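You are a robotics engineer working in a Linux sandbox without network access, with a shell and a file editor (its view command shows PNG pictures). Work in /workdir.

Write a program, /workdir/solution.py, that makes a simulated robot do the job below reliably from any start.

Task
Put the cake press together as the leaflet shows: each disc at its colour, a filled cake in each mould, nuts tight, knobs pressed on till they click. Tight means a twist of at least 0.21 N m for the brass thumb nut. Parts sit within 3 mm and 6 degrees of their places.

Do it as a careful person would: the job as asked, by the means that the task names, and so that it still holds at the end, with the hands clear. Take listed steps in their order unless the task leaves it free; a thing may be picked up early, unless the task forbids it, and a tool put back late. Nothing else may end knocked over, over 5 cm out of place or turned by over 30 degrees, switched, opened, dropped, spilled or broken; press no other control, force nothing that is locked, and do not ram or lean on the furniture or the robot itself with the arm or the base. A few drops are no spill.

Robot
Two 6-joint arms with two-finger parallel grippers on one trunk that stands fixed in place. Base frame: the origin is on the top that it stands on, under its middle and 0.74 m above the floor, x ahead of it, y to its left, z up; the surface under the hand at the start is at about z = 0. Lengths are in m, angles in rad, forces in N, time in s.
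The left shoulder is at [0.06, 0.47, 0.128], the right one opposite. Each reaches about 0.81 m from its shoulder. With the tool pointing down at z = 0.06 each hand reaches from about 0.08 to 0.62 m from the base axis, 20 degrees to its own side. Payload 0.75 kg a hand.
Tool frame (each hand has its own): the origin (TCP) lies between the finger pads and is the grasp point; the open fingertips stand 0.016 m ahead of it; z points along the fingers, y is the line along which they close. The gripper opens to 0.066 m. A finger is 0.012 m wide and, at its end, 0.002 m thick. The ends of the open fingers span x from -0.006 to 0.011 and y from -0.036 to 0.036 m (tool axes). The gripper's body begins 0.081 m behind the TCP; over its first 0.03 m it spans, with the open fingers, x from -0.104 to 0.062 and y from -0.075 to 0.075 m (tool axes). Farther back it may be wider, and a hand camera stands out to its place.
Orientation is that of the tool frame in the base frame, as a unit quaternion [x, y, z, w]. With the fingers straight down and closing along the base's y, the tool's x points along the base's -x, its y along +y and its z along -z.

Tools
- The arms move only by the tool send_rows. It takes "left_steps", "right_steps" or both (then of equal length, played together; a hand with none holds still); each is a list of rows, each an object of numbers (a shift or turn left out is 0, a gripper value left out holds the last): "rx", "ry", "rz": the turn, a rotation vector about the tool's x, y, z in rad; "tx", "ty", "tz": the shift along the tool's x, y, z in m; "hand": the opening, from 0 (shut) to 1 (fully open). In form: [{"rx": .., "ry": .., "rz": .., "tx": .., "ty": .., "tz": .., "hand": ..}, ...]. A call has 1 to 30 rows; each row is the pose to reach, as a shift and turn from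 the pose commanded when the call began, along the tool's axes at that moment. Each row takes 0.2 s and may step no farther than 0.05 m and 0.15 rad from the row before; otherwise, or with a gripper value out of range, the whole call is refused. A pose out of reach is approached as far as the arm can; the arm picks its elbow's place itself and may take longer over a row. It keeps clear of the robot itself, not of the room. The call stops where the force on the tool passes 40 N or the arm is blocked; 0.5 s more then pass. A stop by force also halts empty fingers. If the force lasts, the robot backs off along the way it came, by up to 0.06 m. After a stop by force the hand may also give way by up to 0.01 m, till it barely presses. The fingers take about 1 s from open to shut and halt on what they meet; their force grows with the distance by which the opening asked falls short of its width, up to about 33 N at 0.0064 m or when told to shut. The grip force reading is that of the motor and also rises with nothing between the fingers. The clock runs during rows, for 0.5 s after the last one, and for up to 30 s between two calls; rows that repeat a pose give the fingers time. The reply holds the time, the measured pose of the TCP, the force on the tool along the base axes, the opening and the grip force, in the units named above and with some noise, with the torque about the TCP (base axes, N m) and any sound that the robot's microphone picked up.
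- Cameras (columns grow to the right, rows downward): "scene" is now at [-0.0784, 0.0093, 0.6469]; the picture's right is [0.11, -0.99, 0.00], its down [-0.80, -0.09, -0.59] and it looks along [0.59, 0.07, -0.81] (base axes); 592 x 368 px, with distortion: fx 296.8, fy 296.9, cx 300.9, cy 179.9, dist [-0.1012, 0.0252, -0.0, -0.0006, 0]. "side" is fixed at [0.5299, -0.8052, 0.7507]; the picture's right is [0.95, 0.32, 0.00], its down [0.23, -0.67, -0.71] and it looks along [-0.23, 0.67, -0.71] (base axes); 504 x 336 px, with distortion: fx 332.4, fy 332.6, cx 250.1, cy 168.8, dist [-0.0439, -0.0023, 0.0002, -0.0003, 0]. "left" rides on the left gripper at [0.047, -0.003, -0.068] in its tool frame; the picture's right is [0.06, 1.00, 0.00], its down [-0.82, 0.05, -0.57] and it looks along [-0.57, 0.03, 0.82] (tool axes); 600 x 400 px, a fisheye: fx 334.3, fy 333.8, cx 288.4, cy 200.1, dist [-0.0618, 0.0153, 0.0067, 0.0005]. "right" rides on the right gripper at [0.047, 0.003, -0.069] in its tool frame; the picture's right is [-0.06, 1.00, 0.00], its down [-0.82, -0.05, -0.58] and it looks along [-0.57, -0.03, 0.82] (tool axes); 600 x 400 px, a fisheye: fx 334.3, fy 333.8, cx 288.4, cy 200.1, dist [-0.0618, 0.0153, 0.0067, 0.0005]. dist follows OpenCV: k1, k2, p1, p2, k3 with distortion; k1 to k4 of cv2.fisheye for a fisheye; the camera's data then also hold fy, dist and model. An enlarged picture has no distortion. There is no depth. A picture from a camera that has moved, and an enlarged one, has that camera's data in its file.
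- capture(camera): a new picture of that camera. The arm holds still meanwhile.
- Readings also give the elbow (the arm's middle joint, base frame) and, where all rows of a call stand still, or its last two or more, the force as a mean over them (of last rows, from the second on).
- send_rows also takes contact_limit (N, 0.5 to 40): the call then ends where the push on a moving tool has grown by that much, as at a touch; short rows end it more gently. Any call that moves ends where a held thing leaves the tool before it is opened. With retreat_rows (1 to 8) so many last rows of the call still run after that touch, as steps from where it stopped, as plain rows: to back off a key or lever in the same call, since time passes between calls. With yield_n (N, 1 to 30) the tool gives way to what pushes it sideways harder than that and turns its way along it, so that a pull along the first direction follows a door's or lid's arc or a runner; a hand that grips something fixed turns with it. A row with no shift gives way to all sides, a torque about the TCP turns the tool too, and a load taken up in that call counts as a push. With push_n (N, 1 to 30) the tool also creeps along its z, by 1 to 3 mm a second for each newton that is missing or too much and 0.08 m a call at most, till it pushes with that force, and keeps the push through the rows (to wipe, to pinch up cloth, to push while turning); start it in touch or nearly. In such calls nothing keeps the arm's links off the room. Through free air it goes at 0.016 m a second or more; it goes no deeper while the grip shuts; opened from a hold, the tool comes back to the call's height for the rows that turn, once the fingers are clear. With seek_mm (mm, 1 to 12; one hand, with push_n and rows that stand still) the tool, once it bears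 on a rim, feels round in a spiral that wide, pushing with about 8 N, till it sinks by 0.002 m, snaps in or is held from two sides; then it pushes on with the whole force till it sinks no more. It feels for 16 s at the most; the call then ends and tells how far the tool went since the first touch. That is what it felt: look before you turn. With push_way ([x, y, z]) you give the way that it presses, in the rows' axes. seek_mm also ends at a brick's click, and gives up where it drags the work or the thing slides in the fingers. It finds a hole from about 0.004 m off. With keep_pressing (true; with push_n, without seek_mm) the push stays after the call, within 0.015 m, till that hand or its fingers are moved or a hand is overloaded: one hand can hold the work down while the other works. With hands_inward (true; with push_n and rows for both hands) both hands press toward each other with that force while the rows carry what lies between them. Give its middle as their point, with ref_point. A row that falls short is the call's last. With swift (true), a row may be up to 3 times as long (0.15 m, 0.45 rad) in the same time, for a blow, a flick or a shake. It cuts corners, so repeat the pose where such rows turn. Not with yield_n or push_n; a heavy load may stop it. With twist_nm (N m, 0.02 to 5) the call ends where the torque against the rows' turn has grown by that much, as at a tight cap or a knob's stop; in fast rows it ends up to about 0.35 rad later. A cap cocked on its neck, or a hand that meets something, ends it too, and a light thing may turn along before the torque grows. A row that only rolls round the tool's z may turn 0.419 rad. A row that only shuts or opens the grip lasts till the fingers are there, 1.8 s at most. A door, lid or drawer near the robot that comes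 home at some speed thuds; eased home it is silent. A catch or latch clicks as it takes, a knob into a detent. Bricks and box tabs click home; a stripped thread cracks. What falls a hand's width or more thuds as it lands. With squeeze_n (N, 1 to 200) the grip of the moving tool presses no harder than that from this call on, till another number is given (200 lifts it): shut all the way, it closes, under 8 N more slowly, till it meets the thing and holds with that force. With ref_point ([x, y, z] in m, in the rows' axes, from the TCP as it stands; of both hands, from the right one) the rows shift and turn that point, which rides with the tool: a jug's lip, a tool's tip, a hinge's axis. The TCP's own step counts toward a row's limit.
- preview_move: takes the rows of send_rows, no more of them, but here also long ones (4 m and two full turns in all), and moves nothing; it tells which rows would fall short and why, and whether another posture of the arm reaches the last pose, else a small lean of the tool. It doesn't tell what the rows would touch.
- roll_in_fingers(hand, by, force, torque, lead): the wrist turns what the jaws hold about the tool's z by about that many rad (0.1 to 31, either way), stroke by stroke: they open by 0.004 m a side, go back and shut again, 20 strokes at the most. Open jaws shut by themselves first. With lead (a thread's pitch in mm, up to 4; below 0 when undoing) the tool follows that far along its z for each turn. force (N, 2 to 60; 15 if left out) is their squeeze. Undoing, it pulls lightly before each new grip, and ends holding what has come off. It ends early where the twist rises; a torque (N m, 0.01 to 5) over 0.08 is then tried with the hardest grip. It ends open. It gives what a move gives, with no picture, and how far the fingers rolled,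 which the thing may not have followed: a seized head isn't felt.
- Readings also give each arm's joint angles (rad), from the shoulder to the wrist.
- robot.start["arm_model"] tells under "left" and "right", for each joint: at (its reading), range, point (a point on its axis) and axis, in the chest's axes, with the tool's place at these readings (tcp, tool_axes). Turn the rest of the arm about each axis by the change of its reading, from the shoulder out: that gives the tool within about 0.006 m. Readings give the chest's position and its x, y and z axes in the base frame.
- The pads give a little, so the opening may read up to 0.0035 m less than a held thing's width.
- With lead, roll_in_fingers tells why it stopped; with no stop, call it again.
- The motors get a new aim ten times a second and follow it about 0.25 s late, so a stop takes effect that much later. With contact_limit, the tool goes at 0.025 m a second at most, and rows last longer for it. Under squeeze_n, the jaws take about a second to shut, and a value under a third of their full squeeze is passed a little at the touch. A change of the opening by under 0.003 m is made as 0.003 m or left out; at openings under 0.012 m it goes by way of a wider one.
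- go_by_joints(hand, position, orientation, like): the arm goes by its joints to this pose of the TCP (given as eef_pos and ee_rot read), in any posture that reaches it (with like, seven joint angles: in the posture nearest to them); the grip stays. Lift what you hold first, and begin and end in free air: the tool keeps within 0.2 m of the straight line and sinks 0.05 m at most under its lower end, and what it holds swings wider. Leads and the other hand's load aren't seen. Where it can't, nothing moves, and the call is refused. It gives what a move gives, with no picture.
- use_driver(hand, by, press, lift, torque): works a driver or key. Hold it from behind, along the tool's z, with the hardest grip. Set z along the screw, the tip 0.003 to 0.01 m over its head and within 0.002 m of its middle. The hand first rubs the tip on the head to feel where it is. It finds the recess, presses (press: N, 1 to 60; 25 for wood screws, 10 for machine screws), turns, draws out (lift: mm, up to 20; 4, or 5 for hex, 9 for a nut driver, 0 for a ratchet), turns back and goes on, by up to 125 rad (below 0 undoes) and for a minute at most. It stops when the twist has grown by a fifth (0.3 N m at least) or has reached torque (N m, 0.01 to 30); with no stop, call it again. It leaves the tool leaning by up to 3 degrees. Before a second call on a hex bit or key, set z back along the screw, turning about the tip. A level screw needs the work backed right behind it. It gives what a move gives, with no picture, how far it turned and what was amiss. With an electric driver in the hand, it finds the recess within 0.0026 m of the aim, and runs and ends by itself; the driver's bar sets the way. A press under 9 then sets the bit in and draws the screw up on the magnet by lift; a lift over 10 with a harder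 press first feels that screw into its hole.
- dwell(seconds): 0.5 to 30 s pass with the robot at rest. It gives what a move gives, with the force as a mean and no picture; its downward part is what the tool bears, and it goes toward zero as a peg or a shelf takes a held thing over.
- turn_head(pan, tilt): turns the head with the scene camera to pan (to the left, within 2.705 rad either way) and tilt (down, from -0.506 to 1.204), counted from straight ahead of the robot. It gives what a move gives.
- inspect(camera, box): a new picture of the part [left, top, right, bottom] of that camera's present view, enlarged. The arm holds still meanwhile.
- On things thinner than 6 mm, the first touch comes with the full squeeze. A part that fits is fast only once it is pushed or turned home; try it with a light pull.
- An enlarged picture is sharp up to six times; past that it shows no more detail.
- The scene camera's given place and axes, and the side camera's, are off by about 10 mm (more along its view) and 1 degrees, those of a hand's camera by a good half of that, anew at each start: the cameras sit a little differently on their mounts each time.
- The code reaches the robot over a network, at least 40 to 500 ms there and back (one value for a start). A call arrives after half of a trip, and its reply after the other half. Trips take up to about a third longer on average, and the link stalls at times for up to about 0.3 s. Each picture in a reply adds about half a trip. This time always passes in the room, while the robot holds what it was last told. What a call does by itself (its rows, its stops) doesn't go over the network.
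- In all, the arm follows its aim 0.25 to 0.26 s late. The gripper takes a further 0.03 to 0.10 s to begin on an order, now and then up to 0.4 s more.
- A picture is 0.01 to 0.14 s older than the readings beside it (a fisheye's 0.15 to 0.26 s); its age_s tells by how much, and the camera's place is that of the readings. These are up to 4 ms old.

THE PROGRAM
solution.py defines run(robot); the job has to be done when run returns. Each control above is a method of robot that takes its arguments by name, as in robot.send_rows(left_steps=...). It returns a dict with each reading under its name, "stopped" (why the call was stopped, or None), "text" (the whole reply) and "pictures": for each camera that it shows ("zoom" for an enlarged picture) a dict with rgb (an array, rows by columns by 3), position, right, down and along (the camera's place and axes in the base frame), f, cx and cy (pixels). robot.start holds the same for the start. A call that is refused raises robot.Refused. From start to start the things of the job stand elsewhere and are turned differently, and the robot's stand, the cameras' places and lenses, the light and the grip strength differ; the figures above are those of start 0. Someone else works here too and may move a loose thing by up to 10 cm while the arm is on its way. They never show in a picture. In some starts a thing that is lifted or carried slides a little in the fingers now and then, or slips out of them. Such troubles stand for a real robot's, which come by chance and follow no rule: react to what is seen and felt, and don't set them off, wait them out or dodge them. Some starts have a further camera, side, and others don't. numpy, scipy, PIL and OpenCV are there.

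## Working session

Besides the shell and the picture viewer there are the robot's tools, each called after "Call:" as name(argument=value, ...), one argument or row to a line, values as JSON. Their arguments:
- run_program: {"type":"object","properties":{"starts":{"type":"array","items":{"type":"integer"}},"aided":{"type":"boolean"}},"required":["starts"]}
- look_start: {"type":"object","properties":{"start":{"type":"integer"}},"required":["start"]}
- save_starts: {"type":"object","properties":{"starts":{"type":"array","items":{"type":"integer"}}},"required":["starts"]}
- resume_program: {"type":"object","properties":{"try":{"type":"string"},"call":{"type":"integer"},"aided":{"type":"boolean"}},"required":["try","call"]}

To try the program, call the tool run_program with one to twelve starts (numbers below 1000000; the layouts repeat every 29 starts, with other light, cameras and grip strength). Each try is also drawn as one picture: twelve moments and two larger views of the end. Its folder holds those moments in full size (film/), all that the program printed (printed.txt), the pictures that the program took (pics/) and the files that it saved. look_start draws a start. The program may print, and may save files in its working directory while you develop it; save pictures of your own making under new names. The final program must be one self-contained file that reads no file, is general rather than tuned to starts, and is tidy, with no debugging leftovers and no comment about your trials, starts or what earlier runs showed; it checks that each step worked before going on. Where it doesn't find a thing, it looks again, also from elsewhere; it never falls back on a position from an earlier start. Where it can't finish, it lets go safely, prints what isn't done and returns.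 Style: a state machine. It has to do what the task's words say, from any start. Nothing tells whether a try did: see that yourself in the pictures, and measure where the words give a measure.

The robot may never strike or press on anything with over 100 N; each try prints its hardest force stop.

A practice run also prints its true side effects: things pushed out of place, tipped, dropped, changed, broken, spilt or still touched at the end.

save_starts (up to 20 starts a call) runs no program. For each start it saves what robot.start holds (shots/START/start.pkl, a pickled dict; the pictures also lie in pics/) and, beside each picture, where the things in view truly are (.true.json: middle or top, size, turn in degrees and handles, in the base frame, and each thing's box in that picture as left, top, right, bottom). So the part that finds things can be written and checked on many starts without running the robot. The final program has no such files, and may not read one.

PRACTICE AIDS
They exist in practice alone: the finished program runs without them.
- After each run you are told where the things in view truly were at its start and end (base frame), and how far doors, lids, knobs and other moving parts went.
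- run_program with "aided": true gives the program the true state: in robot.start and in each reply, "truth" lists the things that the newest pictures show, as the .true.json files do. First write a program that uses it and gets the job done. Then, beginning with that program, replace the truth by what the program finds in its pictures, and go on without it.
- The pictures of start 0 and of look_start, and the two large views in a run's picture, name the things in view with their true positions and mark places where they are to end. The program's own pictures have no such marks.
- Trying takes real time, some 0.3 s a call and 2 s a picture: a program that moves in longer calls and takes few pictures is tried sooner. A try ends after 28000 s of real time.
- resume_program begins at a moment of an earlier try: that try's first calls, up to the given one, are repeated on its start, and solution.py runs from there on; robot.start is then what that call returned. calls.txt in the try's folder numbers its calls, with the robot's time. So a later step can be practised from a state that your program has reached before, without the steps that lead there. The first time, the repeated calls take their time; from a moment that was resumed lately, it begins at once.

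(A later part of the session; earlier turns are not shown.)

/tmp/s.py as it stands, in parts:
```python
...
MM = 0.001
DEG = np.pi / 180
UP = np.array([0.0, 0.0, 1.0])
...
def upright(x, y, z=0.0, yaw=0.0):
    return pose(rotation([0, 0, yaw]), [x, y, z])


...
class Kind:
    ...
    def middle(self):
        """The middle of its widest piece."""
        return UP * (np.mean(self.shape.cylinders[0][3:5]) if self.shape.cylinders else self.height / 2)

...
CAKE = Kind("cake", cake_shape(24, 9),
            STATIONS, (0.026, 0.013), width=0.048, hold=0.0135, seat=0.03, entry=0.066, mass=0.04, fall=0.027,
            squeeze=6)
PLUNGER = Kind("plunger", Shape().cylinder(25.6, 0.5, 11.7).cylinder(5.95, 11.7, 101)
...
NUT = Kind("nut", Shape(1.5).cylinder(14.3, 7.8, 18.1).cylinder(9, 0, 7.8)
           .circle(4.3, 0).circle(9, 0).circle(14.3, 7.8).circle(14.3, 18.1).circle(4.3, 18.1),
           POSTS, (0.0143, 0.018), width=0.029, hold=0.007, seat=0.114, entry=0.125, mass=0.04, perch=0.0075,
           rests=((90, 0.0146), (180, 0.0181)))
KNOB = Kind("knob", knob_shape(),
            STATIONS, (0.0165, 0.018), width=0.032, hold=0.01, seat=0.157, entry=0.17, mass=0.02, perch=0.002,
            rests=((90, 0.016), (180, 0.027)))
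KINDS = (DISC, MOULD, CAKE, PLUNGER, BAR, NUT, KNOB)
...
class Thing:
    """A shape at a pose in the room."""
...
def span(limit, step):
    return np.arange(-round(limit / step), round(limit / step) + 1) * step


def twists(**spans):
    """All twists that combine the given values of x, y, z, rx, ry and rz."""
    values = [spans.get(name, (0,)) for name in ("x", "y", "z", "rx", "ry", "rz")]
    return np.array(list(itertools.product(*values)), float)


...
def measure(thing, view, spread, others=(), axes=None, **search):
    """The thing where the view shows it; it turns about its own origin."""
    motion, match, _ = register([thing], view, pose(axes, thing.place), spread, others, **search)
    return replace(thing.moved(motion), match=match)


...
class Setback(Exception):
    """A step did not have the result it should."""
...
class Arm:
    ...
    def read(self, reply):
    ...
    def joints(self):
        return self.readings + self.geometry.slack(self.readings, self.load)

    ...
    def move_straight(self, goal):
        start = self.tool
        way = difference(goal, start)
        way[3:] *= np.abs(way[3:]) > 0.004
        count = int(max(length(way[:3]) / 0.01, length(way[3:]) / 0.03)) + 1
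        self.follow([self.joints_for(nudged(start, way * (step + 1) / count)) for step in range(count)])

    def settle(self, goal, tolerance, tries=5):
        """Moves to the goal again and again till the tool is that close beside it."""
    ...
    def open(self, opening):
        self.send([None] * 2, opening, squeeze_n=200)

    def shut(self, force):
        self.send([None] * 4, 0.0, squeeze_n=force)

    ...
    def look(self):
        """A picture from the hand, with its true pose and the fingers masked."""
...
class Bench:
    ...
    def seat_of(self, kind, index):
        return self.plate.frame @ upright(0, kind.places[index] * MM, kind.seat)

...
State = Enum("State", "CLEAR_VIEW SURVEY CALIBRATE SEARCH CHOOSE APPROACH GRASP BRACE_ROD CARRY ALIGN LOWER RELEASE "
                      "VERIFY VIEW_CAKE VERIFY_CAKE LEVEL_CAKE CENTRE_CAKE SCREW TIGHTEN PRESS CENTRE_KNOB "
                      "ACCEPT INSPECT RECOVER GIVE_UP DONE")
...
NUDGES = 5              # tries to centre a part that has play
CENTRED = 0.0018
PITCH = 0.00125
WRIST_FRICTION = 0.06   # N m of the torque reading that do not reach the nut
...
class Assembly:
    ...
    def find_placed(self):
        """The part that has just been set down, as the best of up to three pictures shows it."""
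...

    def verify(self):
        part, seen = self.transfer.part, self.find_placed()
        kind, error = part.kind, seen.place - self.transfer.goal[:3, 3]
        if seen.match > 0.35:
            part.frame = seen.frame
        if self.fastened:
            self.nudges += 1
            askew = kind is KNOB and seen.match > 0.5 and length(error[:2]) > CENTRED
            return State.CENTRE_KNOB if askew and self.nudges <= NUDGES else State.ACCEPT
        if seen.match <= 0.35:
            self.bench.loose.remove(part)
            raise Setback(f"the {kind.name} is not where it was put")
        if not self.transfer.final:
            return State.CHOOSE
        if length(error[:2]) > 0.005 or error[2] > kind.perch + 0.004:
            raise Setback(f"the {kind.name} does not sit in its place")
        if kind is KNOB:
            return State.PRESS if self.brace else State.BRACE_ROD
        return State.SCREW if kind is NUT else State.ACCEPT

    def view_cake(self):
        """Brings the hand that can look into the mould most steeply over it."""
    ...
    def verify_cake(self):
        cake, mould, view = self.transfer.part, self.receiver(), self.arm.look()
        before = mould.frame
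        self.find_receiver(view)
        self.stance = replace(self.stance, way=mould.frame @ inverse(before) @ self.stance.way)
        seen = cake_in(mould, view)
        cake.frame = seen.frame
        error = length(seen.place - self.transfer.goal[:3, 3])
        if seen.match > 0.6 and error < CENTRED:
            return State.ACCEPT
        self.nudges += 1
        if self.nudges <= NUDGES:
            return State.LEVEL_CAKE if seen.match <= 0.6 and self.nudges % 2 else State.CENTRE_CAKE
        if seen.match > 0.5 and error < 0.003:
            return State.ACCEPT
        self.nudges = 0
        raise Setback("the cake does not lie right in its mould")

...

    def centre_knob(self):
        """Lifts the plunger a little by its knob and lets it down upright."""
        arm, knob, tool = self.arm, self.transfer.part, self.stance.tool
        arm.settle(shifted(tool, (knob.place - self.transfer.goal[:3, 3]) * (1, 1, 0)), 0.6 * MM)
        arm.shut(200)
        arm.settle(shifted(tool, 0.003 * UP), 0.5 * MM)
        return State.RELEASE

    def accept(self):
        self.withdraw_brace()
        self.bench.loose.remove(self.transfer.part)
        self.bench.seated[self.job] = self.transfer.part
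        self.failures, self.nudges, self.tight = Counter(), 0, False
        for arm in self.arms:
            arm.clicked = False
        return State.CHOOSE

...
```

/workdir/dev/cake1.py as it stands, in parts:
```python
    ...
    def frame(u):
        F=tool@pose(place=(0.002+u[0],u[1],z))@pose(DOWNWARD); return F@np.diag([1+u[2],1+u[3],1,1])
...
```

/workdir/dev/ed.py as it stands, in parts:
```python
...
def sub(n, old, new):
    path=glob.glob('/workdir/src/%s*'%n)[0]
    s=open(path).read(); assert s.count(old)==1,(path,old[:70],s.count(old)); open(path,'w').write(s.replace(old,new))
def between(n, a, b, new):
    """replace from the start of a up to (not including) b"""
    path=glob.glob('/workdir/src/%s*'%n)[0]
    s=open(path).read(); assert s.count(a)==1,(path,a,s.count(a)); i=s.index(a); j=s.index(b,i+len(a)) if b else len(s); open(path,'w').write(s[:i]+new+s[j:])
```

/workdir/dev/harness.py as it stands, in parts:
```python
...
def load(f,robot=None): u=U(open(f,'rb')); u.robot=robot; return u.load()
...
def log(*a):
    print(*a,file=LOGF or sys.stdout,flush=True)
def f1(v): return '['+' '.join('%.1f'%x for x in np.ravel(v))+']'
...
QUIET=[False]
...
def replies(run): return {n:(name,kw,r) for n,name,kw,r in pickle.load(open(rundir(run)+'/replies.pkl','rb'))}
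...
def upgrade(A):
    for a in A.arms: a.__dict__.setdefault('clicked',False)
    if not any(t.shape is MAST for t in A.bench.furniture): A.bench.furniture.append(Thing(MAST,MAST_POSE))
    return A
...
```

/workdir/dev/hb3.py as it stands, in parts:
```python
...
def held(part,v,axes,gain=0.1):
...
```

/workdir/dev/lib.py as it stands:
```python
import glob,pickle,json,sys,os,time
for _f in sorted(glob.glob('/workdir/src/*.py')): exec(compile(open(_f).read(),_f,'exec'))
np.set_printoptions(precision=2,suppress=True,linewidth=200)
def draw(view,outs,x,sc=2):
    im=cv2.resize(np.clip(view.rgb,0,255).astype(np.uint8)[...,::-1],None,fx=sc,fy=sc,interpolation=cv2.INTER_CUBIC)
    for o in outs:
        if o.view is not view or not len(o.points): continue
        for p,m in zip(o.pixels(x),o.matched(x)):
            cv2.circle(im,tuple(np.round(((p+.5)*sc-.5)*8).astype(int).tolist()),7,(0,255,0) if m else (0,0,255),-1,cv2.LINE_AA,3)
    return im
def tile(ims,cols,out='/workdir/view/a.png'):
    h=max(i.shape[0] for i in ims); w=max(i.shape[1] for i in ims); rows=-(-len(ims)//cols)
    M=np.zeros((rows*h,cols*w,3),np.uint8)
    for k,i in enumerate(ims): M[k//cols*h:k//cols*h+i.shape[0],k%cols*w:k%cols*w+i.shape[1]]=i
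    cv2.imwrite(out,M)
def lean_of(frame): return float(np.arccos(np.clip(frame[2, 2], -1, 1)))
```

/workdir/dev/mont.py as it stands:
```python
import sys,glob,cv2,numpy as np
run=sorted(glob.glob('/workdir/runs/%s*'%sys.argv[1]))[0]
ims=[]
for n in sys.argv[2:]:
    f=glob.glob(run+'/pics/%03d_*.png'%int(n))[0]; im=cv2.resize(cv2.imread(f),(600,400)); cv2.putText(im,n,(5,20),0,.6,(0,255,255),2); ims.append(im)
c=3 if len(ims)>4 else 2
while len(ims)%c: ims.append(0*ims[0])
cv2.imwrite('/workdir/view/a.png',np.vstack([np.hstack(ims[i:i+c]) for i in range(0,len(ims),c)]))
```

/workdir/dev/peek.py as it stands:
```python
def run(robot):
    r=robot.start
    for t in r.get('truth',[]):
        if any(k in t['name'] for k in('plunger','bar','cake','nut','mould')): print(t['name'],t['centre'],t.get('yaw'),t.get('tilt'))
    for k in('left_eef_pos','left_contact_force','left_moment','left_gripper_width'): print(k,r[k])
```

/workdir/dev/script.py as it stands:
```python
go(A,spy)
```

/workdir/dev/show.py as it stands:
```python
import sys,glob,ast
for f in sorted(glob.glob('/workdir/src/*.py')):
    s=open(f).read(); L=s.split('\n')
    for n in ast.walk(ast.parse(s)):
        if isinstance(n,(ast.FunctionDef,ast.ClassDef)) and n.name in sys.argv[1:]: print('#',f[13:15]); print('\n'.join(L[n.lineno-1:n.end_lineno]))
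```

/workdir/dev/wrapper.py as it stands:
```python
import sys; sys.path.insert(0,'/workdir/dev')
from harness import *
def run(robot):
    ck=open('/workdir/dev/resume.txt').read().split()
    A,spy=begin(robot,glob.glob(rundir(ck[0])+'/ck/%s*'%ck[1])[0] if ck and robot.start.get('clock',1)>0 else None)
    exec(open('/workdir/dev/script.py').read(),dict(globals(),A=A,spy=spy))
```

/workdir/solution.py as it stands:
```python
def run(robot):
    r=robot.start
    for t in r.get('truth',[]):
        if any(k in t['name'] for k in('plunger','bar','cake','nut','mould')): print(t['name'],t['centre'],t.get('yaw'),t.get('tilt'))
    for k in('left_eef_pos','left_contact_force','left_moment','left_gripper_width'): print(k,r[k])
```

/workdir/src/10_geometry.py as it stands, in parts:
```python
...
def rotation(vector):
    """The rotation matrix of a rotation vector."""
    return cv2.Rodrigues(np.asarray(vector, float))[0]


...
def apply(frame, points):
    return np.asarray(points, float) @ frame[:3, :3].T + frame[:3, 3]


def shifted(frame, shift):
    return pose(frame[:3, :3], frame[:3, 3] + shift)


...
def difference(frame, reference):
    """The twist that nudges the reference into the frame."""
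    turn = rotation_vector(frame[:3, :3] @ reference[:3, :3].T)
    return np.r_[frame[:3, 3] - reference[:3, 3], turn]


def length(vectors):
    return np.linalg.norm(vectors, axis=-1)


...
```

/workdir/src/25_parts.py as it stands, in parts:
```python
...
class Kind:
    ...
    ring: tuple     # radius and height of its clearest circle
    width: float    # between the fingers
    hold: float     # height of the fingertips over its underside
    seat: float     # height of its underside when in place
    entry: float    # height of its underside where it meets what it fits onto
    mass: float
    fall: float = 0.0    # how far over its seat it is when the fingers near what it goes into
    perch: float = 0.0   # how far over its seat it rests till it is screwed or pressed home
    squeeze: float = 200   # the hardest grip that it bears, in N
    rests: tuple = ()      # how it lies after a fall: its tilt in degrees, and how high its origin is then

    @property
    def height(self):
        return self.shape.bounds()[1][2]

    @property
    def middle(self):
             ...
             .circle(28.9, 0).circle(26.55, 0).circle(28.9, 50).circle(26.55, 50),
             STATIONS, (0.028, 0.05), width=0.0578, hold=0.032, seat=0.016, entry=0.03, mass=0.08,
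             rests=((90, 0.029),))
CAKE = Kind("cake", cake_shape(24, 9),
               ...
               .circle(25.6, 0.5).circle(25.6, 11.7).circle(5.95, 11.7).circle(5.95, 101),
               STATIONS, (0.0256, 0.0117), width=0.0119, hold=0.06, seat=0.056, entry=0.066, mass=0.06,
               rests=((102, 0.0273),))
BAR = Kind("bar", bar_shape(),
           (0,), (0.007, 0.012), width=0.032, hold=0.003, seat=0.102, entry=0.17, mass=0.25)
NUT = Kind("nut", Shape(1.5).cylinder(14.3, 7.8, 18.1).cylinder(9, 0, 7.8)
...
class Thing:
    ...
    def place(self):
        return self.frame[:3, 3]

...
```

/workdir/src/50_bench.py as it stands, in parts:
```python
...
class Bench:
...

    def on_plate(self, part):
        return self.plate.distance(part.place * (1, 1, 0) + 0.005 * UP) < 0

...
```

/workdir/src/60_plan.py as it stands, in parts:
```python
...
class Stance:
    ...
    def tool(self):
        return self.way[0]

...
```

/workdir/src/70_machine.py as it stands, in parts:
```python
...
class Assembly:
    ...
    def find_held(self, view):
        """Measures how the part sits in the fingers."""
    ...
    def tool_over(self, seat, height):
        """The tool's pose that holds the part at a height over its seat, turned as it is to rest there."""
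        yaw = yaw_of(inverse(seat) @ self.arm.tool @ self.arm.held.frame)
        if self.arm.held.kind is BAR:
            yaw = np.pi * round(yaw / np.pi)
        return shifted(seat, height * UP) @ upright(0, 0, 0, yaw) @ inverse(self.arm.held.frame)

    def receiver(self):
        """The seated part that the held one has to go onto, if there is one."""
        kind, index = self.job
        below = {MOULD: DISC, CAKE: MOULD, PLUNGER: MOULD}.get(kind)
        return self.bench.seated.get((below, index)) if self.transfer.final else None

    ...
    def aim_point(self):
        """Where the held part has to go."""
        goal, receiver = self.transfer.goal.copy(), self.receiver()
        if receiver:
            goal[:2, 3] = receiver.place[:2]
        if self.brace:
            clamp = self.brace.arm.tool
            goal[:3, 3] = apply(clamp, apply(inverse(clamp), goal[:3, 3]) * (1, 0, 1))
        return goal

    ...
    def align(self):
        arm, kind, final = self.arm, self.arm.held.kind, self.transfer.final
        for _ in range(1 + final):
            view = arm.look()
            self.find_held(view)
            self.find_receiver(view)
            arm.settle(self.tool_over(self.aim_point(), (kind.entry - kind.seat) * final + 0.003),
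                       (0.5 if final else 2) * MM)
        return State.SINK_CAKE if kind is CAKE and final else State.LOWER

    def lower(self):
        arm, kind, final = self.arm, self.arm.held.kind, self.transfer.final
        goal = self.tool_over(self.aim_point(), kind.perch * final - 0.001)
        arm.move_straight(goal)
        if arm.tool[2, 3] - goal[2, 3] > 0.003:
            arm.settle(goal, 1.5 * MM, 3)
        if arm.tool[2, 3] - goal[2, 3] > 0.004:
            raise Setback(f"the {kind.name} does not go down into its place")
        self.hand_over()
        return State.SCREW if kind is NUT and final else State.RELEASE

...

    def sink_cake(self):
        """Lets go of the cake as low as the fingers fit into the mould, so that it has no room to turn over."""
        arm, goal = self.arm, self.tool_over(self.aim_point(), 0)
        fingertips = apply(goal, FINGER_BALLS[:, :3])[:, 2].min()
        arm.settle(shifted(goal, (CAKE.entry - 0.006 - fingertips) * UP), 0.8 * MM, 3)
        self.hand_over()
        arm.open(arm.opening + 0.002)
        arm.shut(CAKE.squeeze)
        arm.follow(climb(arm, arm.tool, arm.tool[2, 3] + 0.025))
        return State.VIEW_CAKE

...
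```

```bash
cd /workdir/dev
cat > pb.py <<'E'
from harness import *
kind={k.name:k for k in KINDS}[sys.argv[2]]
for d in sorted(glob.glob('/workdir/runs/%s*'%sys.argv[1])):
    if not os.path.exists(d+'/replies.pkl'): continue
    R={n:(a,k,r) for n,a,k,r in pickle.load(open(d+'/replies.pkl','rb'))}
    cks=sorted(glob.glob(d+'/ck/*'),key=os.path.getmtime)
    for i,f in enumerate(cks):
        if 'LOWER' not in f: continue
        A=upgrade(load(f)[0])
        if A.job[0] is not kind or not A.transfer.final: continue
        a=A.arm; s=A.transfer.goal[:3,3]; rel=lambda p:f1((p-s)*1e3)
        out='%s %s%d %s l%.0f aim%s pre%s'%(os.path.basename(d)[9:],os.path.basename(f)[:4]+' ',A.job[1],a.hand[0],A.transfer.lean/DEG,f1((A.aim_point()[:2,3]-s[:2])*1e3),rel((a.tool@a.held.frame)[:3,3]))
        n=int(os.path.basename(cks[i+1])[:4]); a.read(R[n][2]); F=a.tool@a.held.frame; out+=' low%s t%s'%(rel(F[:3,3]),f1(F[:2,2]/DEG))
        if 'VERIFY' in cks[i+2]:
            B=load(cks[i+3])[0]; out+=' seen%s t%s'%(rel(B.transfer.part.place),f1(B.transfer.part.frame[:2,2]/DEG))
        for m in(n,n+3):
            T=[np.array(t['centre'])-(.0007,0,kind.height/2)-s for t in R[m][2].get('truth',[]) if kind.name in t['name']]
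            if T: out+=' T'+f1(min(T,key=length)*1e3)
        print(out)
E
python pb.py 037 plunger
```

```text
11 0366 0 r l10 aim[1.7 0.5] pre[2.4 0.8 13.0] low[1.8 1.8 -0.6] t[-0.0 -0.1] seen[2.2 2.4 -1.6] t[-0.3 -0.7] T[1.8 1.0 -1.0] T[1.8 1.0 0.0]
11 0395 1 r l0 aim[0.5 0.9] pre[0.6 1.4 11.1] low[-0.3 0.6 -0.8] t[0.1 -0.1] seen[0.2 0.8 -2.7] t[-0.2 -0.4] T[-0.2 0.0 0.0] T[-0.2 0.0 0.0]
11 0416 2 r l0 aim[1.5 1.0] pre[1.5 0.8 12.1] low[1.9 1.1 -1.5] t[-0.2 0.1] seen[2.4 1.4 -2.3] t[-0.2 -0.3] T[1.8 1.0 -1.0] T[1.8 1.0 0.0]
15 0391 0 r l10 aim[1.0 0.8] pre[1.3 0.8 11.7] low[1.4 0.9 0.4] t[-0.3 -0.1] seen[1.8 1.0 -1.4] t[-0.3 -0.5] T[0.9 1.0 0.0] T[0.9 -0.0 0.0]
15 0414 1 r l0 aim[1.2 -0.2] pre[0.8 -0.6 12.0] low[1.0 -0.2 -1.4] t[0.1 0.2] seen[1.9 0.4 -0.4] t[0.0 0.1] T[1.9 -0.0 -1.0] T[1.9 -0.0 0.0]
15 0437 2 r l10 aim[-0.6 -0.1] pre[-1.0 -0.2 12.9] low[-0.1 0.7 -0.6] t[0.0 0.1] seen[0.6 1.1 -2.5] t[0.1 0.3] T[0.9 1.0 0.0] T[0.9 1.0 0.0]
20 0389 0 l l0 aim[1.8 0.0] pre[1.9 0.2 12.1] low[2.4 -0.3 -1.0] t[-0.2 -0.1] seen[2.0 -0.3 -1.7] t[0.3 -0.1] T[2.0 -0.9 -1.0] T[2.0 0.1 0.0]
20 0437 1 l l0 aim[1.7 -0.5] pre[1.8 -0.5 12.4] low[1.4 0.4 -0.8] t[0.3 -0.1] seen[2.9 -0.8 -1.4] t[0.3 -0.2] T[2.0 0.1 0.0] T[3.0 -0.9 0.0]
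20 0463 2 r l10 aim[1.3 0.1] pre[1.3 -0.4 12.9] low[1.3 0.7 0.1] t[0.1 -0.1] seen[2.0 0.6 -2.2] t[-0.3 -0.0] T[2.0 0.1 0.0] T[2.0 0.1 0.0]
23 0723 0 l l0 aim[2.5 -1.4] pre[2.5 -1.0 12.8] low[2.1 -0.9 -1.7] t[0.2 -0.3] seen[2.1 -0.8 -1.8] t[0.1 0.1] T[1.7 -0.9 -1.0] T[1.7 -0.9 0.0]
23 0747 1 r l0 aim[-0.2 -0.0] pre[0.2 -0.6 14.1] low[0.2 0.5 -0.4] t[-0.0 0.1] seen[0.5 0.5 -1.4] t[-0.1 -0.1] T[0.7 0.1 0.0] T[0.7 0.1 0.0]
25 0395 0 l l0 aim[1.0 -0.7] pre[1.2 -0.5 12.7] low[1.0 -0.5 -1.2] t[-0.0 -0.1] seen[1.0 -0.9 -2.2] t[0.2 -0.1] T[0.9 0.1 -1.0] T[0.9 0.1 0.0]
25 0448 1 l l-10 aim[-0.3 1.1] pre[-0.6 1.0 13.9] low[-1.1 1.3 -1.8] t[0.1 -0.1] seen[-0.6 1.1 -2.7] t[-0.1 0.2] T[-1.1 1.1 -1.0] T[-1.1 1.1 0.0]
25 0478 2 r l0 aim[0.6 -0.4] pre[0.6 -1.2 12.7] low[0.7 -1.2 -0.1] t[-0.1 -0.1] seen[1.1 -1.4 -2.3] t[-0.2 -0.4] T[0.9 -1.9 0.0] T[0.9 -1.9 0.0]
26 0363 0 r l10 aim[-0.3 1.9] pre[-0.7 1.5 11.5] low[-0.5 2.8 -0.4] t[0.3 0.2] seen[0.0 3.2 -0.9] t[0.3 0.9] T[-0.1 2.7 0.0] T[-1.1 1.7 0.0]
26 0384 1 r l0 aim[1.3 1.3] pre[1.3 1.2 13.4] low[0.9 1.7 -0.7] t[0.2 -0.0] seen[1.1 1.9 -1.3] t[0.1 -0.1] T[0.9 1.7 0.0] T[0.9 1.7 0.0]
26 0403 2 r l0 aim[0.7 1.9] pre[0.7 1.8 13.3] low[0.4 2.5 -0.7] t[0.3 0.1] seen[0.3 0.3 -1.2] t[0.1 0.2] T[0.8 1.7 0.0] T[0.8 0.7 0.0]
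27 0375 0 r l10 aim[0.1 0.7] pre[0.3 0.7 12.6] low[0.5 1.2 -1.0] t[-0.2 -0.2] seen[0.7 1.0 -1.3] t[-0.1 -0.1] T[0.2 1.0 0.0] T[1.2 1.0 0.0]
27 0398 1 r l0 aim[0.7 1.5] pre[1.0 1.2 13.5] low[0.4 1.7 -0.5] t[-0.1 -0.2] seen[0.9 1.7 -1.4] t[0.3 0.1] T[1.1 1.0 0.0] T[1.1 1.0 0.0]
27 0420 2 r l0 aim[1.6 -0.3] pre[1.8 -0.1 11.7] low[1.5 0.3 -0.9] t[-0.1 -0.1] seen[1.8 0.5 0.0] t[-0.1 0.2] T[2.1 0.0 0.0] T[2.1 0.0 0.0]
28 0372 0 l l10 aim[-0.8 0.7] pre[-1.2 1.1 12.6] low[-0.7 0.6 -1.2] t[0.1 -0.1] seen[-0.9 -0.1 1.0] t[0.0 0.2] T[-1.1 0.9 -1.0] T[-1.1 0.9 0.0]
28 0399 1 r l0 aim[1.7 1.6] pre[1.8 1.5 14.4] low[0.8 1.2 -1.8] t[0.2 0.1] seen[0.8 1.4 -1.7] t[-0.3 -0.5] T[0.9 0.9 -2.0] T[0.9 0.9 0.0]
28 0424 2 r l10 aim[0.5 0.2] pre[0.3 0.2 13.1] low[-0.4 0.3 -1.8] t[0.1 -0.1] seen[-0.3 -0.5 -1.0] t[0.7 1.0] T[-0.2 -0.1 -1.0] T[-0.2 -0.1 0.0]
```

```bash
cd /workdir; cd dev; python pb.py 037 nut; grep -h -A14 "^  LOWER" ../runs/037_start25/log.txt | grep -B1 -A12 "regrip" | cut -c1-150 | head -40
```

```text
11 0462 0 l l0 aim[0.0 0.0] pre[-0.0 -0.3 14.3] low[-0.3 -0.2 7.0] t[0.2 -0.0]
11 0542 1 r l0 aim[0.0 0.0] pre[-0.5 -0.0 13.6] low[-0.5 0.4 7.3] t[0.3 0.0]
15 0492 0 l l0 aim[0.0 0.0] pre[-0.0 -0.0 13.0] low[-0.3 0.2 7.4] t[0.4 -0.4]
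20 0515 0 l l0 aim[0.0 0.0] pre[-0.1 -0.2 12.8] low[0.1 -0.0 7.7] t[0.2 0.1]
20 0608 1 r l0 aim[0.0 0.0] pre[0.3 0.3 13.8] low[-0.1 0.5 7.6] t[0.0 -0.0]
25 0520 0 l l0 aim[0.0 0.0] pre[0.0 -0.1 13.8] low[-0.0 -0.4 7.9] t[0.1 0.0]
25 0607 1 r l0 aim[0.0 0.0] pre[-0.3 0.1 12.8] low[-0.2 0.4 6.7] t[0.1 -0.0]
26 0477 0 l l0 aim[0.0 0.0] pre[-0.0 -0.4 13.7] low[0.1 -0.7 6.5] t[-0.1 -0.1]
26 0559 1 r l0 aim[0.0 0.0] pre[0.7 -0.2 14.2] low[-0.6 -0.1 7.7] t[0.2 0.1]
27 0487 0 l l0 aim[0.0 0.0] pre[0.2 -0.1 14.2] low[0.4 -0.2 7.1] t[0.0 -0.3]
27 0586 1 r l0 aim[0.0 0.0] pre[-0.4 -0.4 12.8] low[0.7 0.2 6.5] t[0.1 0.3]
28 0490 0 l l0 aim[0.0 0.0] pre[-0.3 0.1 12.8] low[-0.1 -0.2 7.3] t[0.2 -0.1]
28 0631 1 r l0 aim[0.0 0.0] pre[0.3 -0.4 15.1] low[-0.3 0.4 7.1] t[0.1 0.0]
  LOWER #520 t=1000 cpu=0.0 
    ov202 regrip_nut nut m=0.58 [-0.0 0.1 -1.3 -0.0 0.0 0.0]
    ov203 regrip_nut nut m=0.59 [0.2 -0.1 -0.5 -0.0 -0.0 0.0]
    ov204 regrip_nut nut m=0.53 [-0.0 0.0 -1.5 -0.0 -0.0 -0.0]
    ov205 regrip_nut nut m=0.58 [0.0 0.0 -1.0 -0.0 -0.0 0.0]
    ov206 regrip_nut nut m=0.55 [-0.1 -0.0 -1.0 -0.0 -0.0 0.0]
    ov207 regrip_nut nut m=0.57 [-0.0 0.0 -1.4 0.0 -0.0 0.0]
    ov208 regrip_nut nut m=0.55 [0.0 -0.1 -0.5 -0.0 -0.0 0.0]
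    #560 send_rows: stopped in row 18 (left hand): the torque grew by the amount asked; the commanded pose is now the measured one
  SCREW #521 t=1105 cpu=0.6 
    ov209 regrip_nut nut m=0.58 [0.1 -0.1 -0.7 -0.0 -0.0 0.0]
  TIGHTEN #560 t=1131 cpu=0.1 
  RELEASE #583 t=1135 cpu=0.0 
    ov210 find_placed nut m=0.58 [0.1 0.0 0.2 -0.0 -0.0 -0.0]
  VERIFY #585 t=1135 cpu=0.1 part-goal [0.1 -0.1 0.2] tilt 0.0 
--
  LOWER #607 t=1182 cpu=0.0 
    ov222 regrip_nut nut m=0.57 [-0.3 0.2 0.0 -0.0 -0.0 -0.0]
    ov223 regrip_nut nut m=0.63 [-0.6 0.1 -1.8 -0.0 0.0 -0.0]
    ov224 regrip_nut nut m=0.59 [-0.4 0.2 -1.2 -0.0 0.0 -0.0]
    ov225 regrip_nut nut m=0.63 [-0.3 0.3 -0.8 0.0 0.0 -0.0]
    ov226 regrip_nut nut m=0.60 [-0.5 0.2 -1.1 -0.0 -0.0 -0.0]
    ov227 regrip_nut nut m=0.59 [-0.2 0.3 -0.3 0.0 -0.0 0.0]
    ov228 regrip_nut nut m=0.56 [-0.5 0.2 -1.4 -0.0 -0.0 0.0]
    #647 send_rows: stopped in row 21 (right hand): the torque grew by the amount asked; the commanded pose is now the measured one
  SCREW #608 t=1294 cpu=0.5 
    ov229 regrip_nut nut m=0.59 [-0.2 0.3 -0.3 0.0 -0.0 -0.0]
  TIGHTEN #647 t=1329 cpu=0.1 
  RELEASE #677 t=1333 cpu=0.0 
    ov230 find_placed nut m=0.61 [-0.2 0.1 -0.1 0.0 -0.0 0.0]
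  VERIFY #679 t=1333 cpu=0.1 part-goal [-0.3 0.4 -0.1] tilt 0.0 
--
  LOWER #715 t=1413 cpu=0.0 
  RELEASE #716 t=1417 cpu=0.0 
    ov242 find_placed knob m=0.71 [-0.6 0.8 1.6 -0.0 -0.0 0.0]
  VERIFY #718 t=1417 cpu=0.1 part-goal [0.3 -0.3 2.6] tilt 0.0 TRUE [0.6 0.1 3.5] tilt 1
    #728 send_rows: heard: snap
  PRESS #719 t=1432 cpu=0.1 
  RELEASE #729 t=1436 cpu=0.0 
```

```bash
cd /workdir/dev; ls ../runs/037_start25/ck | grep -E "04[89]|05[0-2]" | tr '\n' ' '; cat > bar1.py <<'E'
import harness
harness.QUIET[0]=True
a=A.arm; seat=A.transfer.goal; P0=seat[:3,3]
def tr():
    T=spy.last['truth']; out=''
    for y in STATIONS:
        c=P0+(.0007,y*MM,.011); t=min([t for t in T if t['name']=='plunger'],key=lambda t:length(t['centre']-c)); out+=' %d,%d,%d/%d'%(*np.round((t['centre']-c)*1e3),t['tilt'])
    t=[t for t in T if 'bar' in t['name']][0]; return out+' bar %d,%d,%d/%d'%(*np.round((t['centre']-P0*(1,1,0)-(.0007,0,.006))*1e3),t['tilt'])
for off in OFFS:
    s=shifted(seat,np.r_[off,0]*MM)
    a.settle(A.tool_over(s,.072),.5*MM); log('off',off,tr())
    for z in (164,160,156,152,148,144):
        g=A.tool_over(s,z*MM-BAR.seat); a.move_straight(g); e=difference(a.tool,g)[:3]*1e3
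        log('  ',z,f1(e),'F',f1(spy.last[a.hand+'_contact_force']),tr())
        if e[2]>6: break
    a.move_straight(A.tool_over(s,.072)); A.find_held(a.look())
E
printf 'OFFS=[(0,1.5),(0,-2),(0,2),(-2,0),(2,0),(-3,0),(2.5,0),(0,-4)]\nexec(open("/workdir/dev/bar1.py").read())\n' > script.py; cp wrapper.py ../solution.py
```

```text
0481_VERIFY.pkl 0482_ACCEPT.pkl 0482_APPROACH.pkl 0482_CHOOSE.pkl 0492_GRASP.pkl 0495_CARRY.pkl 0498_ALIGN.pkl 0501_LOWER.pkl 0502_RELEASE.pkl 0504_VERIFY.pkl 0505_ACCEPT.pkl 0505_APPROACH.pkl 0505_CHOOSE.pkl 0511_GRASP.pkl 0514_CARRY.pkl 0517_ALIGN.pkl 0520_LOWER.pkl 0521_SCREW.pkl 
```

```bash
cd /workdir/dev; echo "037_start25 0501_LOWER" > resume.txt; cat script.py; cmp wrapper.py ../solution.py
```

```text
OFFS=[(0,1.5),(0,-2),(0,2),(-2,0),(2,0),(-3,0),(2.5,0),(0,-4)]
exec(open("/workdir/dev/bar1.py").read())
```

Call:
resume_program(
  try="037_start25",
  call=501,
  aided=true,
)

```text
start 25: the program crashed; ended at 1039 s after 45 calls; force stops 0; side effects: press bar is still touched; picture: runs/052_start25/film.png
truly, at the start (base frame, m): red pattern disc middle [0.375, 0.375, 0.007], turned -65.0 degrees; tall ring mould middle [0.285, 0.484, 0.025], turned 4.0 degrees; filled cake middle [0.283, -0.291, 0.017], turned -92.0 degrees; plunger middle [0.06, 0.096, 0.057], turned 83.0 degrees; yellow pattern disc middle [0.549, 0.3, 0.007], turned 170.0 degrees; tall ring mould middle [0.376, 0.468, 0.025], turned 160.0 degrees; filled cake middle [0.358, -0.294, 0.017], turned -22.0 degrees; plunger middle [0.389, -0.119, 0.057], turned -163.0 degrees; green pattern disc middle [0.246, 0.313, 0.007], turned 93.0 degrees; tall ring mould middle [0.55, 0.451, 0.025], turned 136.0 degrees; filled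 cake middle [0.433, -0.297, 0.017], turned 48.0 degrees; plunger middle [0.398, -0.007, 0.057], turned 116.0 degrees; guide bar middle [0.21, 0.059, 0.006], turned -89.0 degrees; black knob middle [0.082, 0.289, 0.014], turned 88.0 degrees; black knob middle [0.006, 0.286, 0.014], turned -85.0 degrees; black knob middle [0.217, 0.42, 0.014], turned -161.0 degrees
truly, at the end (base frame, m): red pattern disc middle [0.3, 0.146, 0.023], turned -85.0 degrees; tall ring mould middle [0.3, -0.018, 0.041], turned -56.0 degrees; filled cake middle [0.301, -0.019, 0.043], turned -74.0 degrees; plunger middle [0.3, 0.147, 0.113], turned 119.0 degrees; yellow pattern disc middle [0.3, 0.066, 0.023], turned 37.0 degrees; tall ring mould middle [0.301, 0.147, 0.041], turned 101.0 degrees; filled cake middle [0.3, 0.065, 0.043], turned 12.0 degrees; plunger middle [0.299, -0.018, 0.113], turned -153.0 degrees; green pattern disc middle [0.3, -0.017, 0.023], turned 45.0 degrees; tall ring mould middle [0.299, 0.067, 0.041], turned 78.0 degrees; filled cake middle [0.3, 0.149, 0.043], turned -163.0 degrees; plunger middle [0.299, 0.066, 0.112], turned -84.0 degrees; guide bar middle [0.297, 0.065, 0.176], turned -90.0 degrees; black knob middle [0.082, 0.289, 0.014], turned 88.0 degrees; black knob middle [0.006, 0.286, 0.014], turned -85.0 degrees; black knob middle [0.217, 0.42, 0.014], turned -161.0 degrees
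Traceback (most recent call last):
  File "solution.py", line 6, in run
    exec(open('/workdir/dev/script.py').read(),dict(globals(),A=A,spy=spy))
    ~~~~^^^^^^^^^^^^^^^^^^^^^^^^^^^^^^^^^^^^^^^^^^^^^^^^^^^^^^^^^^^^^^^^^^^
  File "<string>", line 2, in <module>
  File "<string>", line 16, in <module>
  File "/workdir/src/70_machine.py", line 116, in find_held
    raise Setback(f"the {kind.name} is not in the fingers as it was")
lib.Setback: the bar is not in the fingers as it was
```

```bash
cd /workdir; cat runs/052*/log.txt
```

```text
off (0, 1.5)  1,0,0/0 -1,1,0/0 1,-2,0/0 bar 0,2,172/0
   164 [-0.5 0.4 0.0] F [2.6 -5.2 0.1]  1,0,0/0 -1,1,0/0 1,-1,0/0 bar 0,2,164/0
   160 [-0.2 -0.1 -1.3] F [-2.9 4.8 -7.6]  1,0,0/0 -1,1,0/0 1,-1,0/0 bar 0,2,158/0
   156 [-0.4 -0.3 1.7] F [4.8 -8.0 1.9]  1,0,0/0 -1,1,0/0 1,-2,0/0 bar 0,2,157/0
   152 [-0.5 -0.3 -1.0] F [-1.5 4.9 -6.7]  1,0,0/0 -1,1,0/0 1,-2,0/0 bar 0,1,151/4
   148 [-0.7 -0.2 -1.3] F [0.6 -1.6 -5.1]  1,0,0/1 -1,1,0/0 1,0,0/1 bar -1,2,147/5
   144 [-0.5 -0.5 -2.2] F [2.4 -3.4 -2.9]  1,0,0/0 -1,1,0/0 1,0,0/1 bar 0,1,142/5
off (0, -2)  1,0,0/0 -1,1,0/0 1,-1,0/0 bar 0,-1,173/0
   164 [0.1 -0.4 1.9] F [5.8 -10.0 3.2]  1,0,0/0 -1,1,0/0 1,-1,0/0 bar 0,-2,166/0
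   160 [-0.7 0.6 -1.6] F [0.3 -1.7 -3.3]  1,0,0/0 -1,1,0/0 1,-1,0/0 bar -1,-1,158/0
   156 [-0.0 -0.6 1.5] F [5.1 -9.8 3.3]  1,-1,0/0 -1,1,-1/1 1,-1,0/0 bar 0,-2,157/0
   152 [-0.1 -0.3 4.6] F [8.0 -12.9 8.9]  1,-1,0/0 -1,1,-2/0 1,-1,0/0 bar 0,-2,156/1
   148 [-0.5 0.4 6.4] F [-8.1 12.6 -4.7]  1,-1,0/0 -1,1,-4/0 1,-1,0/0 bar 0,-2,154/0
off (0, 2)  1,0,0/0 -1,1,-1/0 1,-1,0/0 bar 0,2,174/0
   164 [-0.7 0.5 -0.7] F [2.9 -6.9 0.7]  1,0,0/0 -1,1,-1/0 1,-1,0/0 bar -1,3,163/0
   160 [-0.8 0.4 -1.5] F [-2.5 7.0 -7.5]  1,0,0/0 -1,1,-1/0 1,-1,0/0 bar -1,3,158/1
   156 [-0.9 -0.1 0.3] F [-2.2 2.1 -3.0]  1,0,-2/0 -1,1,-1/0 1,-1,-2/0 bar -1,2,156/0
   152 [-0.5 -0.7 2.2] F [5.7 -8.4 2.4]  1,0,0/0 -1,1,-1/0 1,-1,0/0 bar 0,2,154/2
   148 [-0.3 -0.9 1.7] F [0.6 -1.3 -2.6]  1,0,0/0 -1,1,-1/0 1,-1,0/0 bar 0,1,150/5
   144 [-0.2 -0.1 -2.6] F [2.5 -2.6 -4.0]  1,1,0/1 -1,1,-1/0 1,0,0/2 bar 0,2,141/4
off (-2, 0)  1,1,0/1 -1,1,-1/0 1,0,0/1 bar -2,0,175/0
   164 [-0.9 -0.0 -1.5] F [-0.2 -1.6 -3.4]  1,0,0/0 -1,1,-1/0 0,-1,0/0 bar -3,0,162/1
   160 [-0.9 -0.4 -1.5] F [6.1 -11.7 2.1]  1,0,0/0 -1,1,-1/0 0,-1,0/0 bar -3,0,158/1
   156 [-0.8 0.6 2.0] F [2.3 -2.9 0.9]  1,0,0/0 -1,1,-1/0 0,-1,0/0 bar -3,1,158/0
   152 [0.4 0.4 2.7] F [-4.0 7.2 -2.0]  1,0,-4/0 -1,1,-1/0 1,-1,-3/0 bar -2,1,155/1
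   148 [0.1 0.4 -1.2] F [-7.8 14.4 -10.4]  0,0,0/1 -1,1,-1/0 0,-1,0/1 bar -2,1,147/6
   144 [-0.0 0.3 -1.4] F [-7.1 12.4 -9.5]  0,0,0/1 -1,1,-1/0 0,-1,0/1 bar -2,1,143/5
```

```bash
cd /workdir/dev
cat ed.py; python - <<'E'
from ed import *
sub('25','''    squeeze: float = 200   # the hardest''','''    halts: tuple = ()      # heights of its underside at which it may catch on the way down
    squeeze: float = 200   # the hardest''')
sub('25','''mass=0.08,
             rests=''','''mass=0.08,
             halts=(0.023,), rests=''')
sub('25','''mass=0.06,
               rests=''','''mass=0.06,
               halts=(0.06,), rests=''')
sub('25','''entry=0.17, mass=0.25)''','''entry=0.17, mass=0.25,
           halts=(0.16, 0.151, 0.144))''')
between('70','''        return State.SINK_CAKE if kind is CAKE and final else State.LOWER
''','''        arm.move_straight(goal)
        if arm.tool''','''        if final and kind is CAKE:
            return State.SINK_CAKE
        return State.ENTER if final and kind.halts else State.LOWER

    def enter(self):
        """Eases the part onto what takes it, a little aside after each catch, and then centres them together."""
        arm, kind = self.arm, self.arm.held.kind
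        aside = rotation(2.4 * self.nudges * UP) @ (MM * bool(self.nudges), 0, 0)
        for height in np.subtract(kind.halts, kind.seat):
            goal = shifted(self.tool_over(self.aim_point(), height), aside)
            arm.settle(goal, 0.6 * MM, 2)
            if arm.tool[2, 3] - goal[2, 3] > 0.003:
                self.nudges = (self.nudges + 1) % NUDGES
                if not self.nudges:
                    raise Setback(f"the {kind.name} keeps catching on the way down")
                return State.ALIGN
        self.nudges = 0
        arm.settle(self.tool_over(self.transfer.goal, height), 0.5 * MM, 3)
        return State.LOWER

    def lower(self):
        arm, kind, final = self.arm, self.arm.held.kind, self.transfer.final
        goal = self.tool_over(self.transfer.goal if kind.halts else self.aim_point(), kind.perch * final - 0.001)
''')
sub('70','''            goal[:2, 3] = receiver.place[:2]
''','''            goal[:2, 3] = receiver.place[:2]
        if self.job[0] is BAR and self.transfer.final:
            rods = [self.bench.strays(self.bench.seated[PLUNGER, index], index)[1] for index in range(len(STATIONS))]
            goal[:2, 3] += (np.min(rods, 0) + np.max(rods, 0)) / 2
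''')
sub('50','''    def on_plate(self''','''    def strays(self, part, index):
        """How far the foot and the top of a part stand beside the axis of its seat."""
        return apply(part.frame, [0 * UP, part.kind.height * UP])[:, :2] - self.seat_of(part.kind, index)[:2, 3]

    def on_plate(self''')
E
python show.py lower enter align
```

```text
import glob
def sub(n, old, new):
    path=glob.glob('/workdir/src/%s*'%n)[0]
    s=open(path).read(); assert s.count(old)==1,(path,old[:70],s.count(old)); open(path,'w').write(s.replace(old,new))
def between(n, a, b, new):
    """replace from the start of a up to (not including) b"""
    path=glob.glob('/workdir/src/%s*'%n)[0]
    s=open(path).read(); assert s.count(a)==1,(path,a,s.count(a)); i=s.index(a); j=s.index(b,i+len(a)) if b else len(s); open(path,'w').write(s[:i]+new+s[j:])
# 70
    def align(self):
        arm, kind, final = self.arm, self.arm.held.kind, self.transfer.final
        for _ in range(1 + final):
            view = arm.look()
            self.find_held(view)
            self.find_receiver(view)
            arm.settle(self.tool_over(self.aim_point(), (kind.entry - kind.seat) * final + 0.003),
                       (0.5 if final else 2) * MM)
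        if final and kind is CAKE:
            return State.SINK_CAKE
        return State.ENTER if final and kind.halts else State.LOWER
# 70
    def enter(self):
        """Eases the part onto what takes it, a little aside after each catch, and then centres them together."""
        arm, kind = self.arm, self.arm.held.kind
        aside = rotation(2.4 * self.nudges * UP) @ (MM * bool(self.nudges), 0, 0)
        for height in np.subtract(kind.halts, kind.seat):
            goal = shifted(self.tool_over(self.aim_point(), height), aside)
            arm.settle(goal, 0.6 * MM, 2)
            if arm.tool[2, 3] - goal[2, 3] > 0.003:
                self.nudges = (self.nudges + 1) % NUDGES
                if not self.nudges:
                    raise Setback(f"the {kind.name} keeps catching on the way down")
                return State.ALIGN
        self.nudges = 0
        arm.settle(self.tool_over(self.transfer.goal, height), 0.5 * MM, 3)
        return State.LOWER
# 70
    def lower(self):
        arm, kind, final = self.arm, self.arm.held.kind, self.transfer.final
        goal = self.tool_over(self.transfer.goal if kind.halts else self.aim_point(), kind.perch * final - 0.001)
        arm.move_straight(goal)
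        if arm.tool[2, 3] - goal[2, 3] > 0.003:
            arm.settle(goal, 1.5 * MM, 3)
        if arm.tool[2, 3] - goal[2, 3] > 0.004:
            raise Setback(f"the {kind.name} does not go down into its place")
        self.hand_over()
        return State.SCREW if kind is NUT and final else State.RELEASE
```

```bash
cd /workdir/dev; python - <<'E'
from ed import *
between('70','''    def verify(self):''','''    def sink_cake''','''    def verify(self):
        part, seen = self.transfer.part, self.find_placed()
        kind, error = part.kind, seen.place - self.transfer.goal[:3, 3]
        if seen.match > 0.35:
            part.frame = seen.frame
        if not self.fastened:
            if seen.match <= 0.35:
                self.bench.loose.remove(part)
                raise Setback(f"the {kind.name} is not where it was put")
            if not self.transfer.final:
                return State.CHOOSE
            if length(error[:2]) > 0.005 or error[2] > kind.perch + 0.004:
                raise Setback(f"the {kind.name} does not sit in its place")
            if kind is NUT:
                return State.SCREW
            if kind is KNOB:
                return State.PRESS if self.brace else State.BRACE_ROD
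        askew = seen.match > 0.5 and length(self.bench.strays(part, self.job[1])).max() > kind.leeway
        return State.CENTRE if askew and self.nudges < NUDGES else State.ACCEPT

''')
between('70','''    def centre_knob(self):''','''    def accept''','''    def centre(self):
        """Lifts a plunger a little, by its rod or its knob, and lets it down upright in the middle."""
        arm, part, tool = self.arm, self.transfer.part, self.stance.tool
        self.nudges += 1
        arm.settle(shifted(tool, (*self.bench.strays(part, self.job[1]).mean(0), 0)), 0.6 * MM)
        arm.shut(200)
        arm.settle(shifted(tool, 0.003 * UP), 0.5 * MM)
        return State.RELEASE

''')
sub('70','CENTRE_KNOB','CENTRE')
sub('70','''CENTRED = 0.0018
''','')
sub('70','error < CENTRED','error < CAKE.leeway')
sub('25','''    squeeze: float = 200   # the hardest''','''    leeway: float = 1.0    # how far off centre it may stay, if nothing else keeps it in the middle
    squeeze: float = 200   # the hardest''')
sub('25','''            squeeze=6)''','''            leeway=0.0018, squeeze=6)''')
sub('25','''halts=(0.06,), rests''','''halts=(0.06,), leeway=0.0013, rests''')
sub('25','''            rests=((90, 0.016), (180''','''            leeway=0.0018, rests=((90, 0.016), (180''')
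E
cat > nut1.py <<'E'
go(A,spy,until=lambda A:A.state is State.LOWER and A.job[0] is NUT)
a=A.arm; seat=A.transfer.goal; held=a.held; log('held',f1(held.place*1e3),'roll',a.joints[5],'n',spy.n)
def see(tag):
    v=a.look(); n=Thing(NUT.shape,shifted(seat,.0075*UP),NUT)
    s=measure(n,v,(.002,.002,.01,.3,.3,0),trials=twists(z=span(.004,.001),rx=span(.5,.05),ry=span(.5,.05)),tries=3)
    log('  ',tag,'m%.2f'%s.match,f1((s.place-seat[:3,3])*1e3),'tilt',f1(s.frame[:2,2]/DEG)); return s
for h,dx,dy in TRIALS:
    log('trial',h,dx,dy)
    g=A.tool_over(seat,h*MM)@upright(dx*MM,dy*MM); a.settle(shifted(g,.006*UP),.5*MM); a.move_straight(g); a.move_straight(g); log('  at',f1(((a.tool@a.held.frame)[:3,3]-seat[:3,3])*1e3))
    a.open(.039); s=see('released'); a.shut(12); see('regripped'); a.move_straight(shifted(a.tool,.01*UP)); log('  up',f1(((a.tool@a.held.frame)[:3,3]-seat[:3,3])*1e3),a.opening); A.find_held(a.look()); log('  held',f1(a.held.place*1e3))
E
printf 'TRIALS=[(6.5,0,0),(9.5,0,0),(6.5,1.5,0),(6.5,-1.5,0),(6.5,0,2),(6.5,-2.5,0)]\nA.state=State.ALIGN\nexec(open("/workdir/dev/nut1.py").read())\n' > script.py; python build.py /tmp/s.py
```

```text
2193 lines
```

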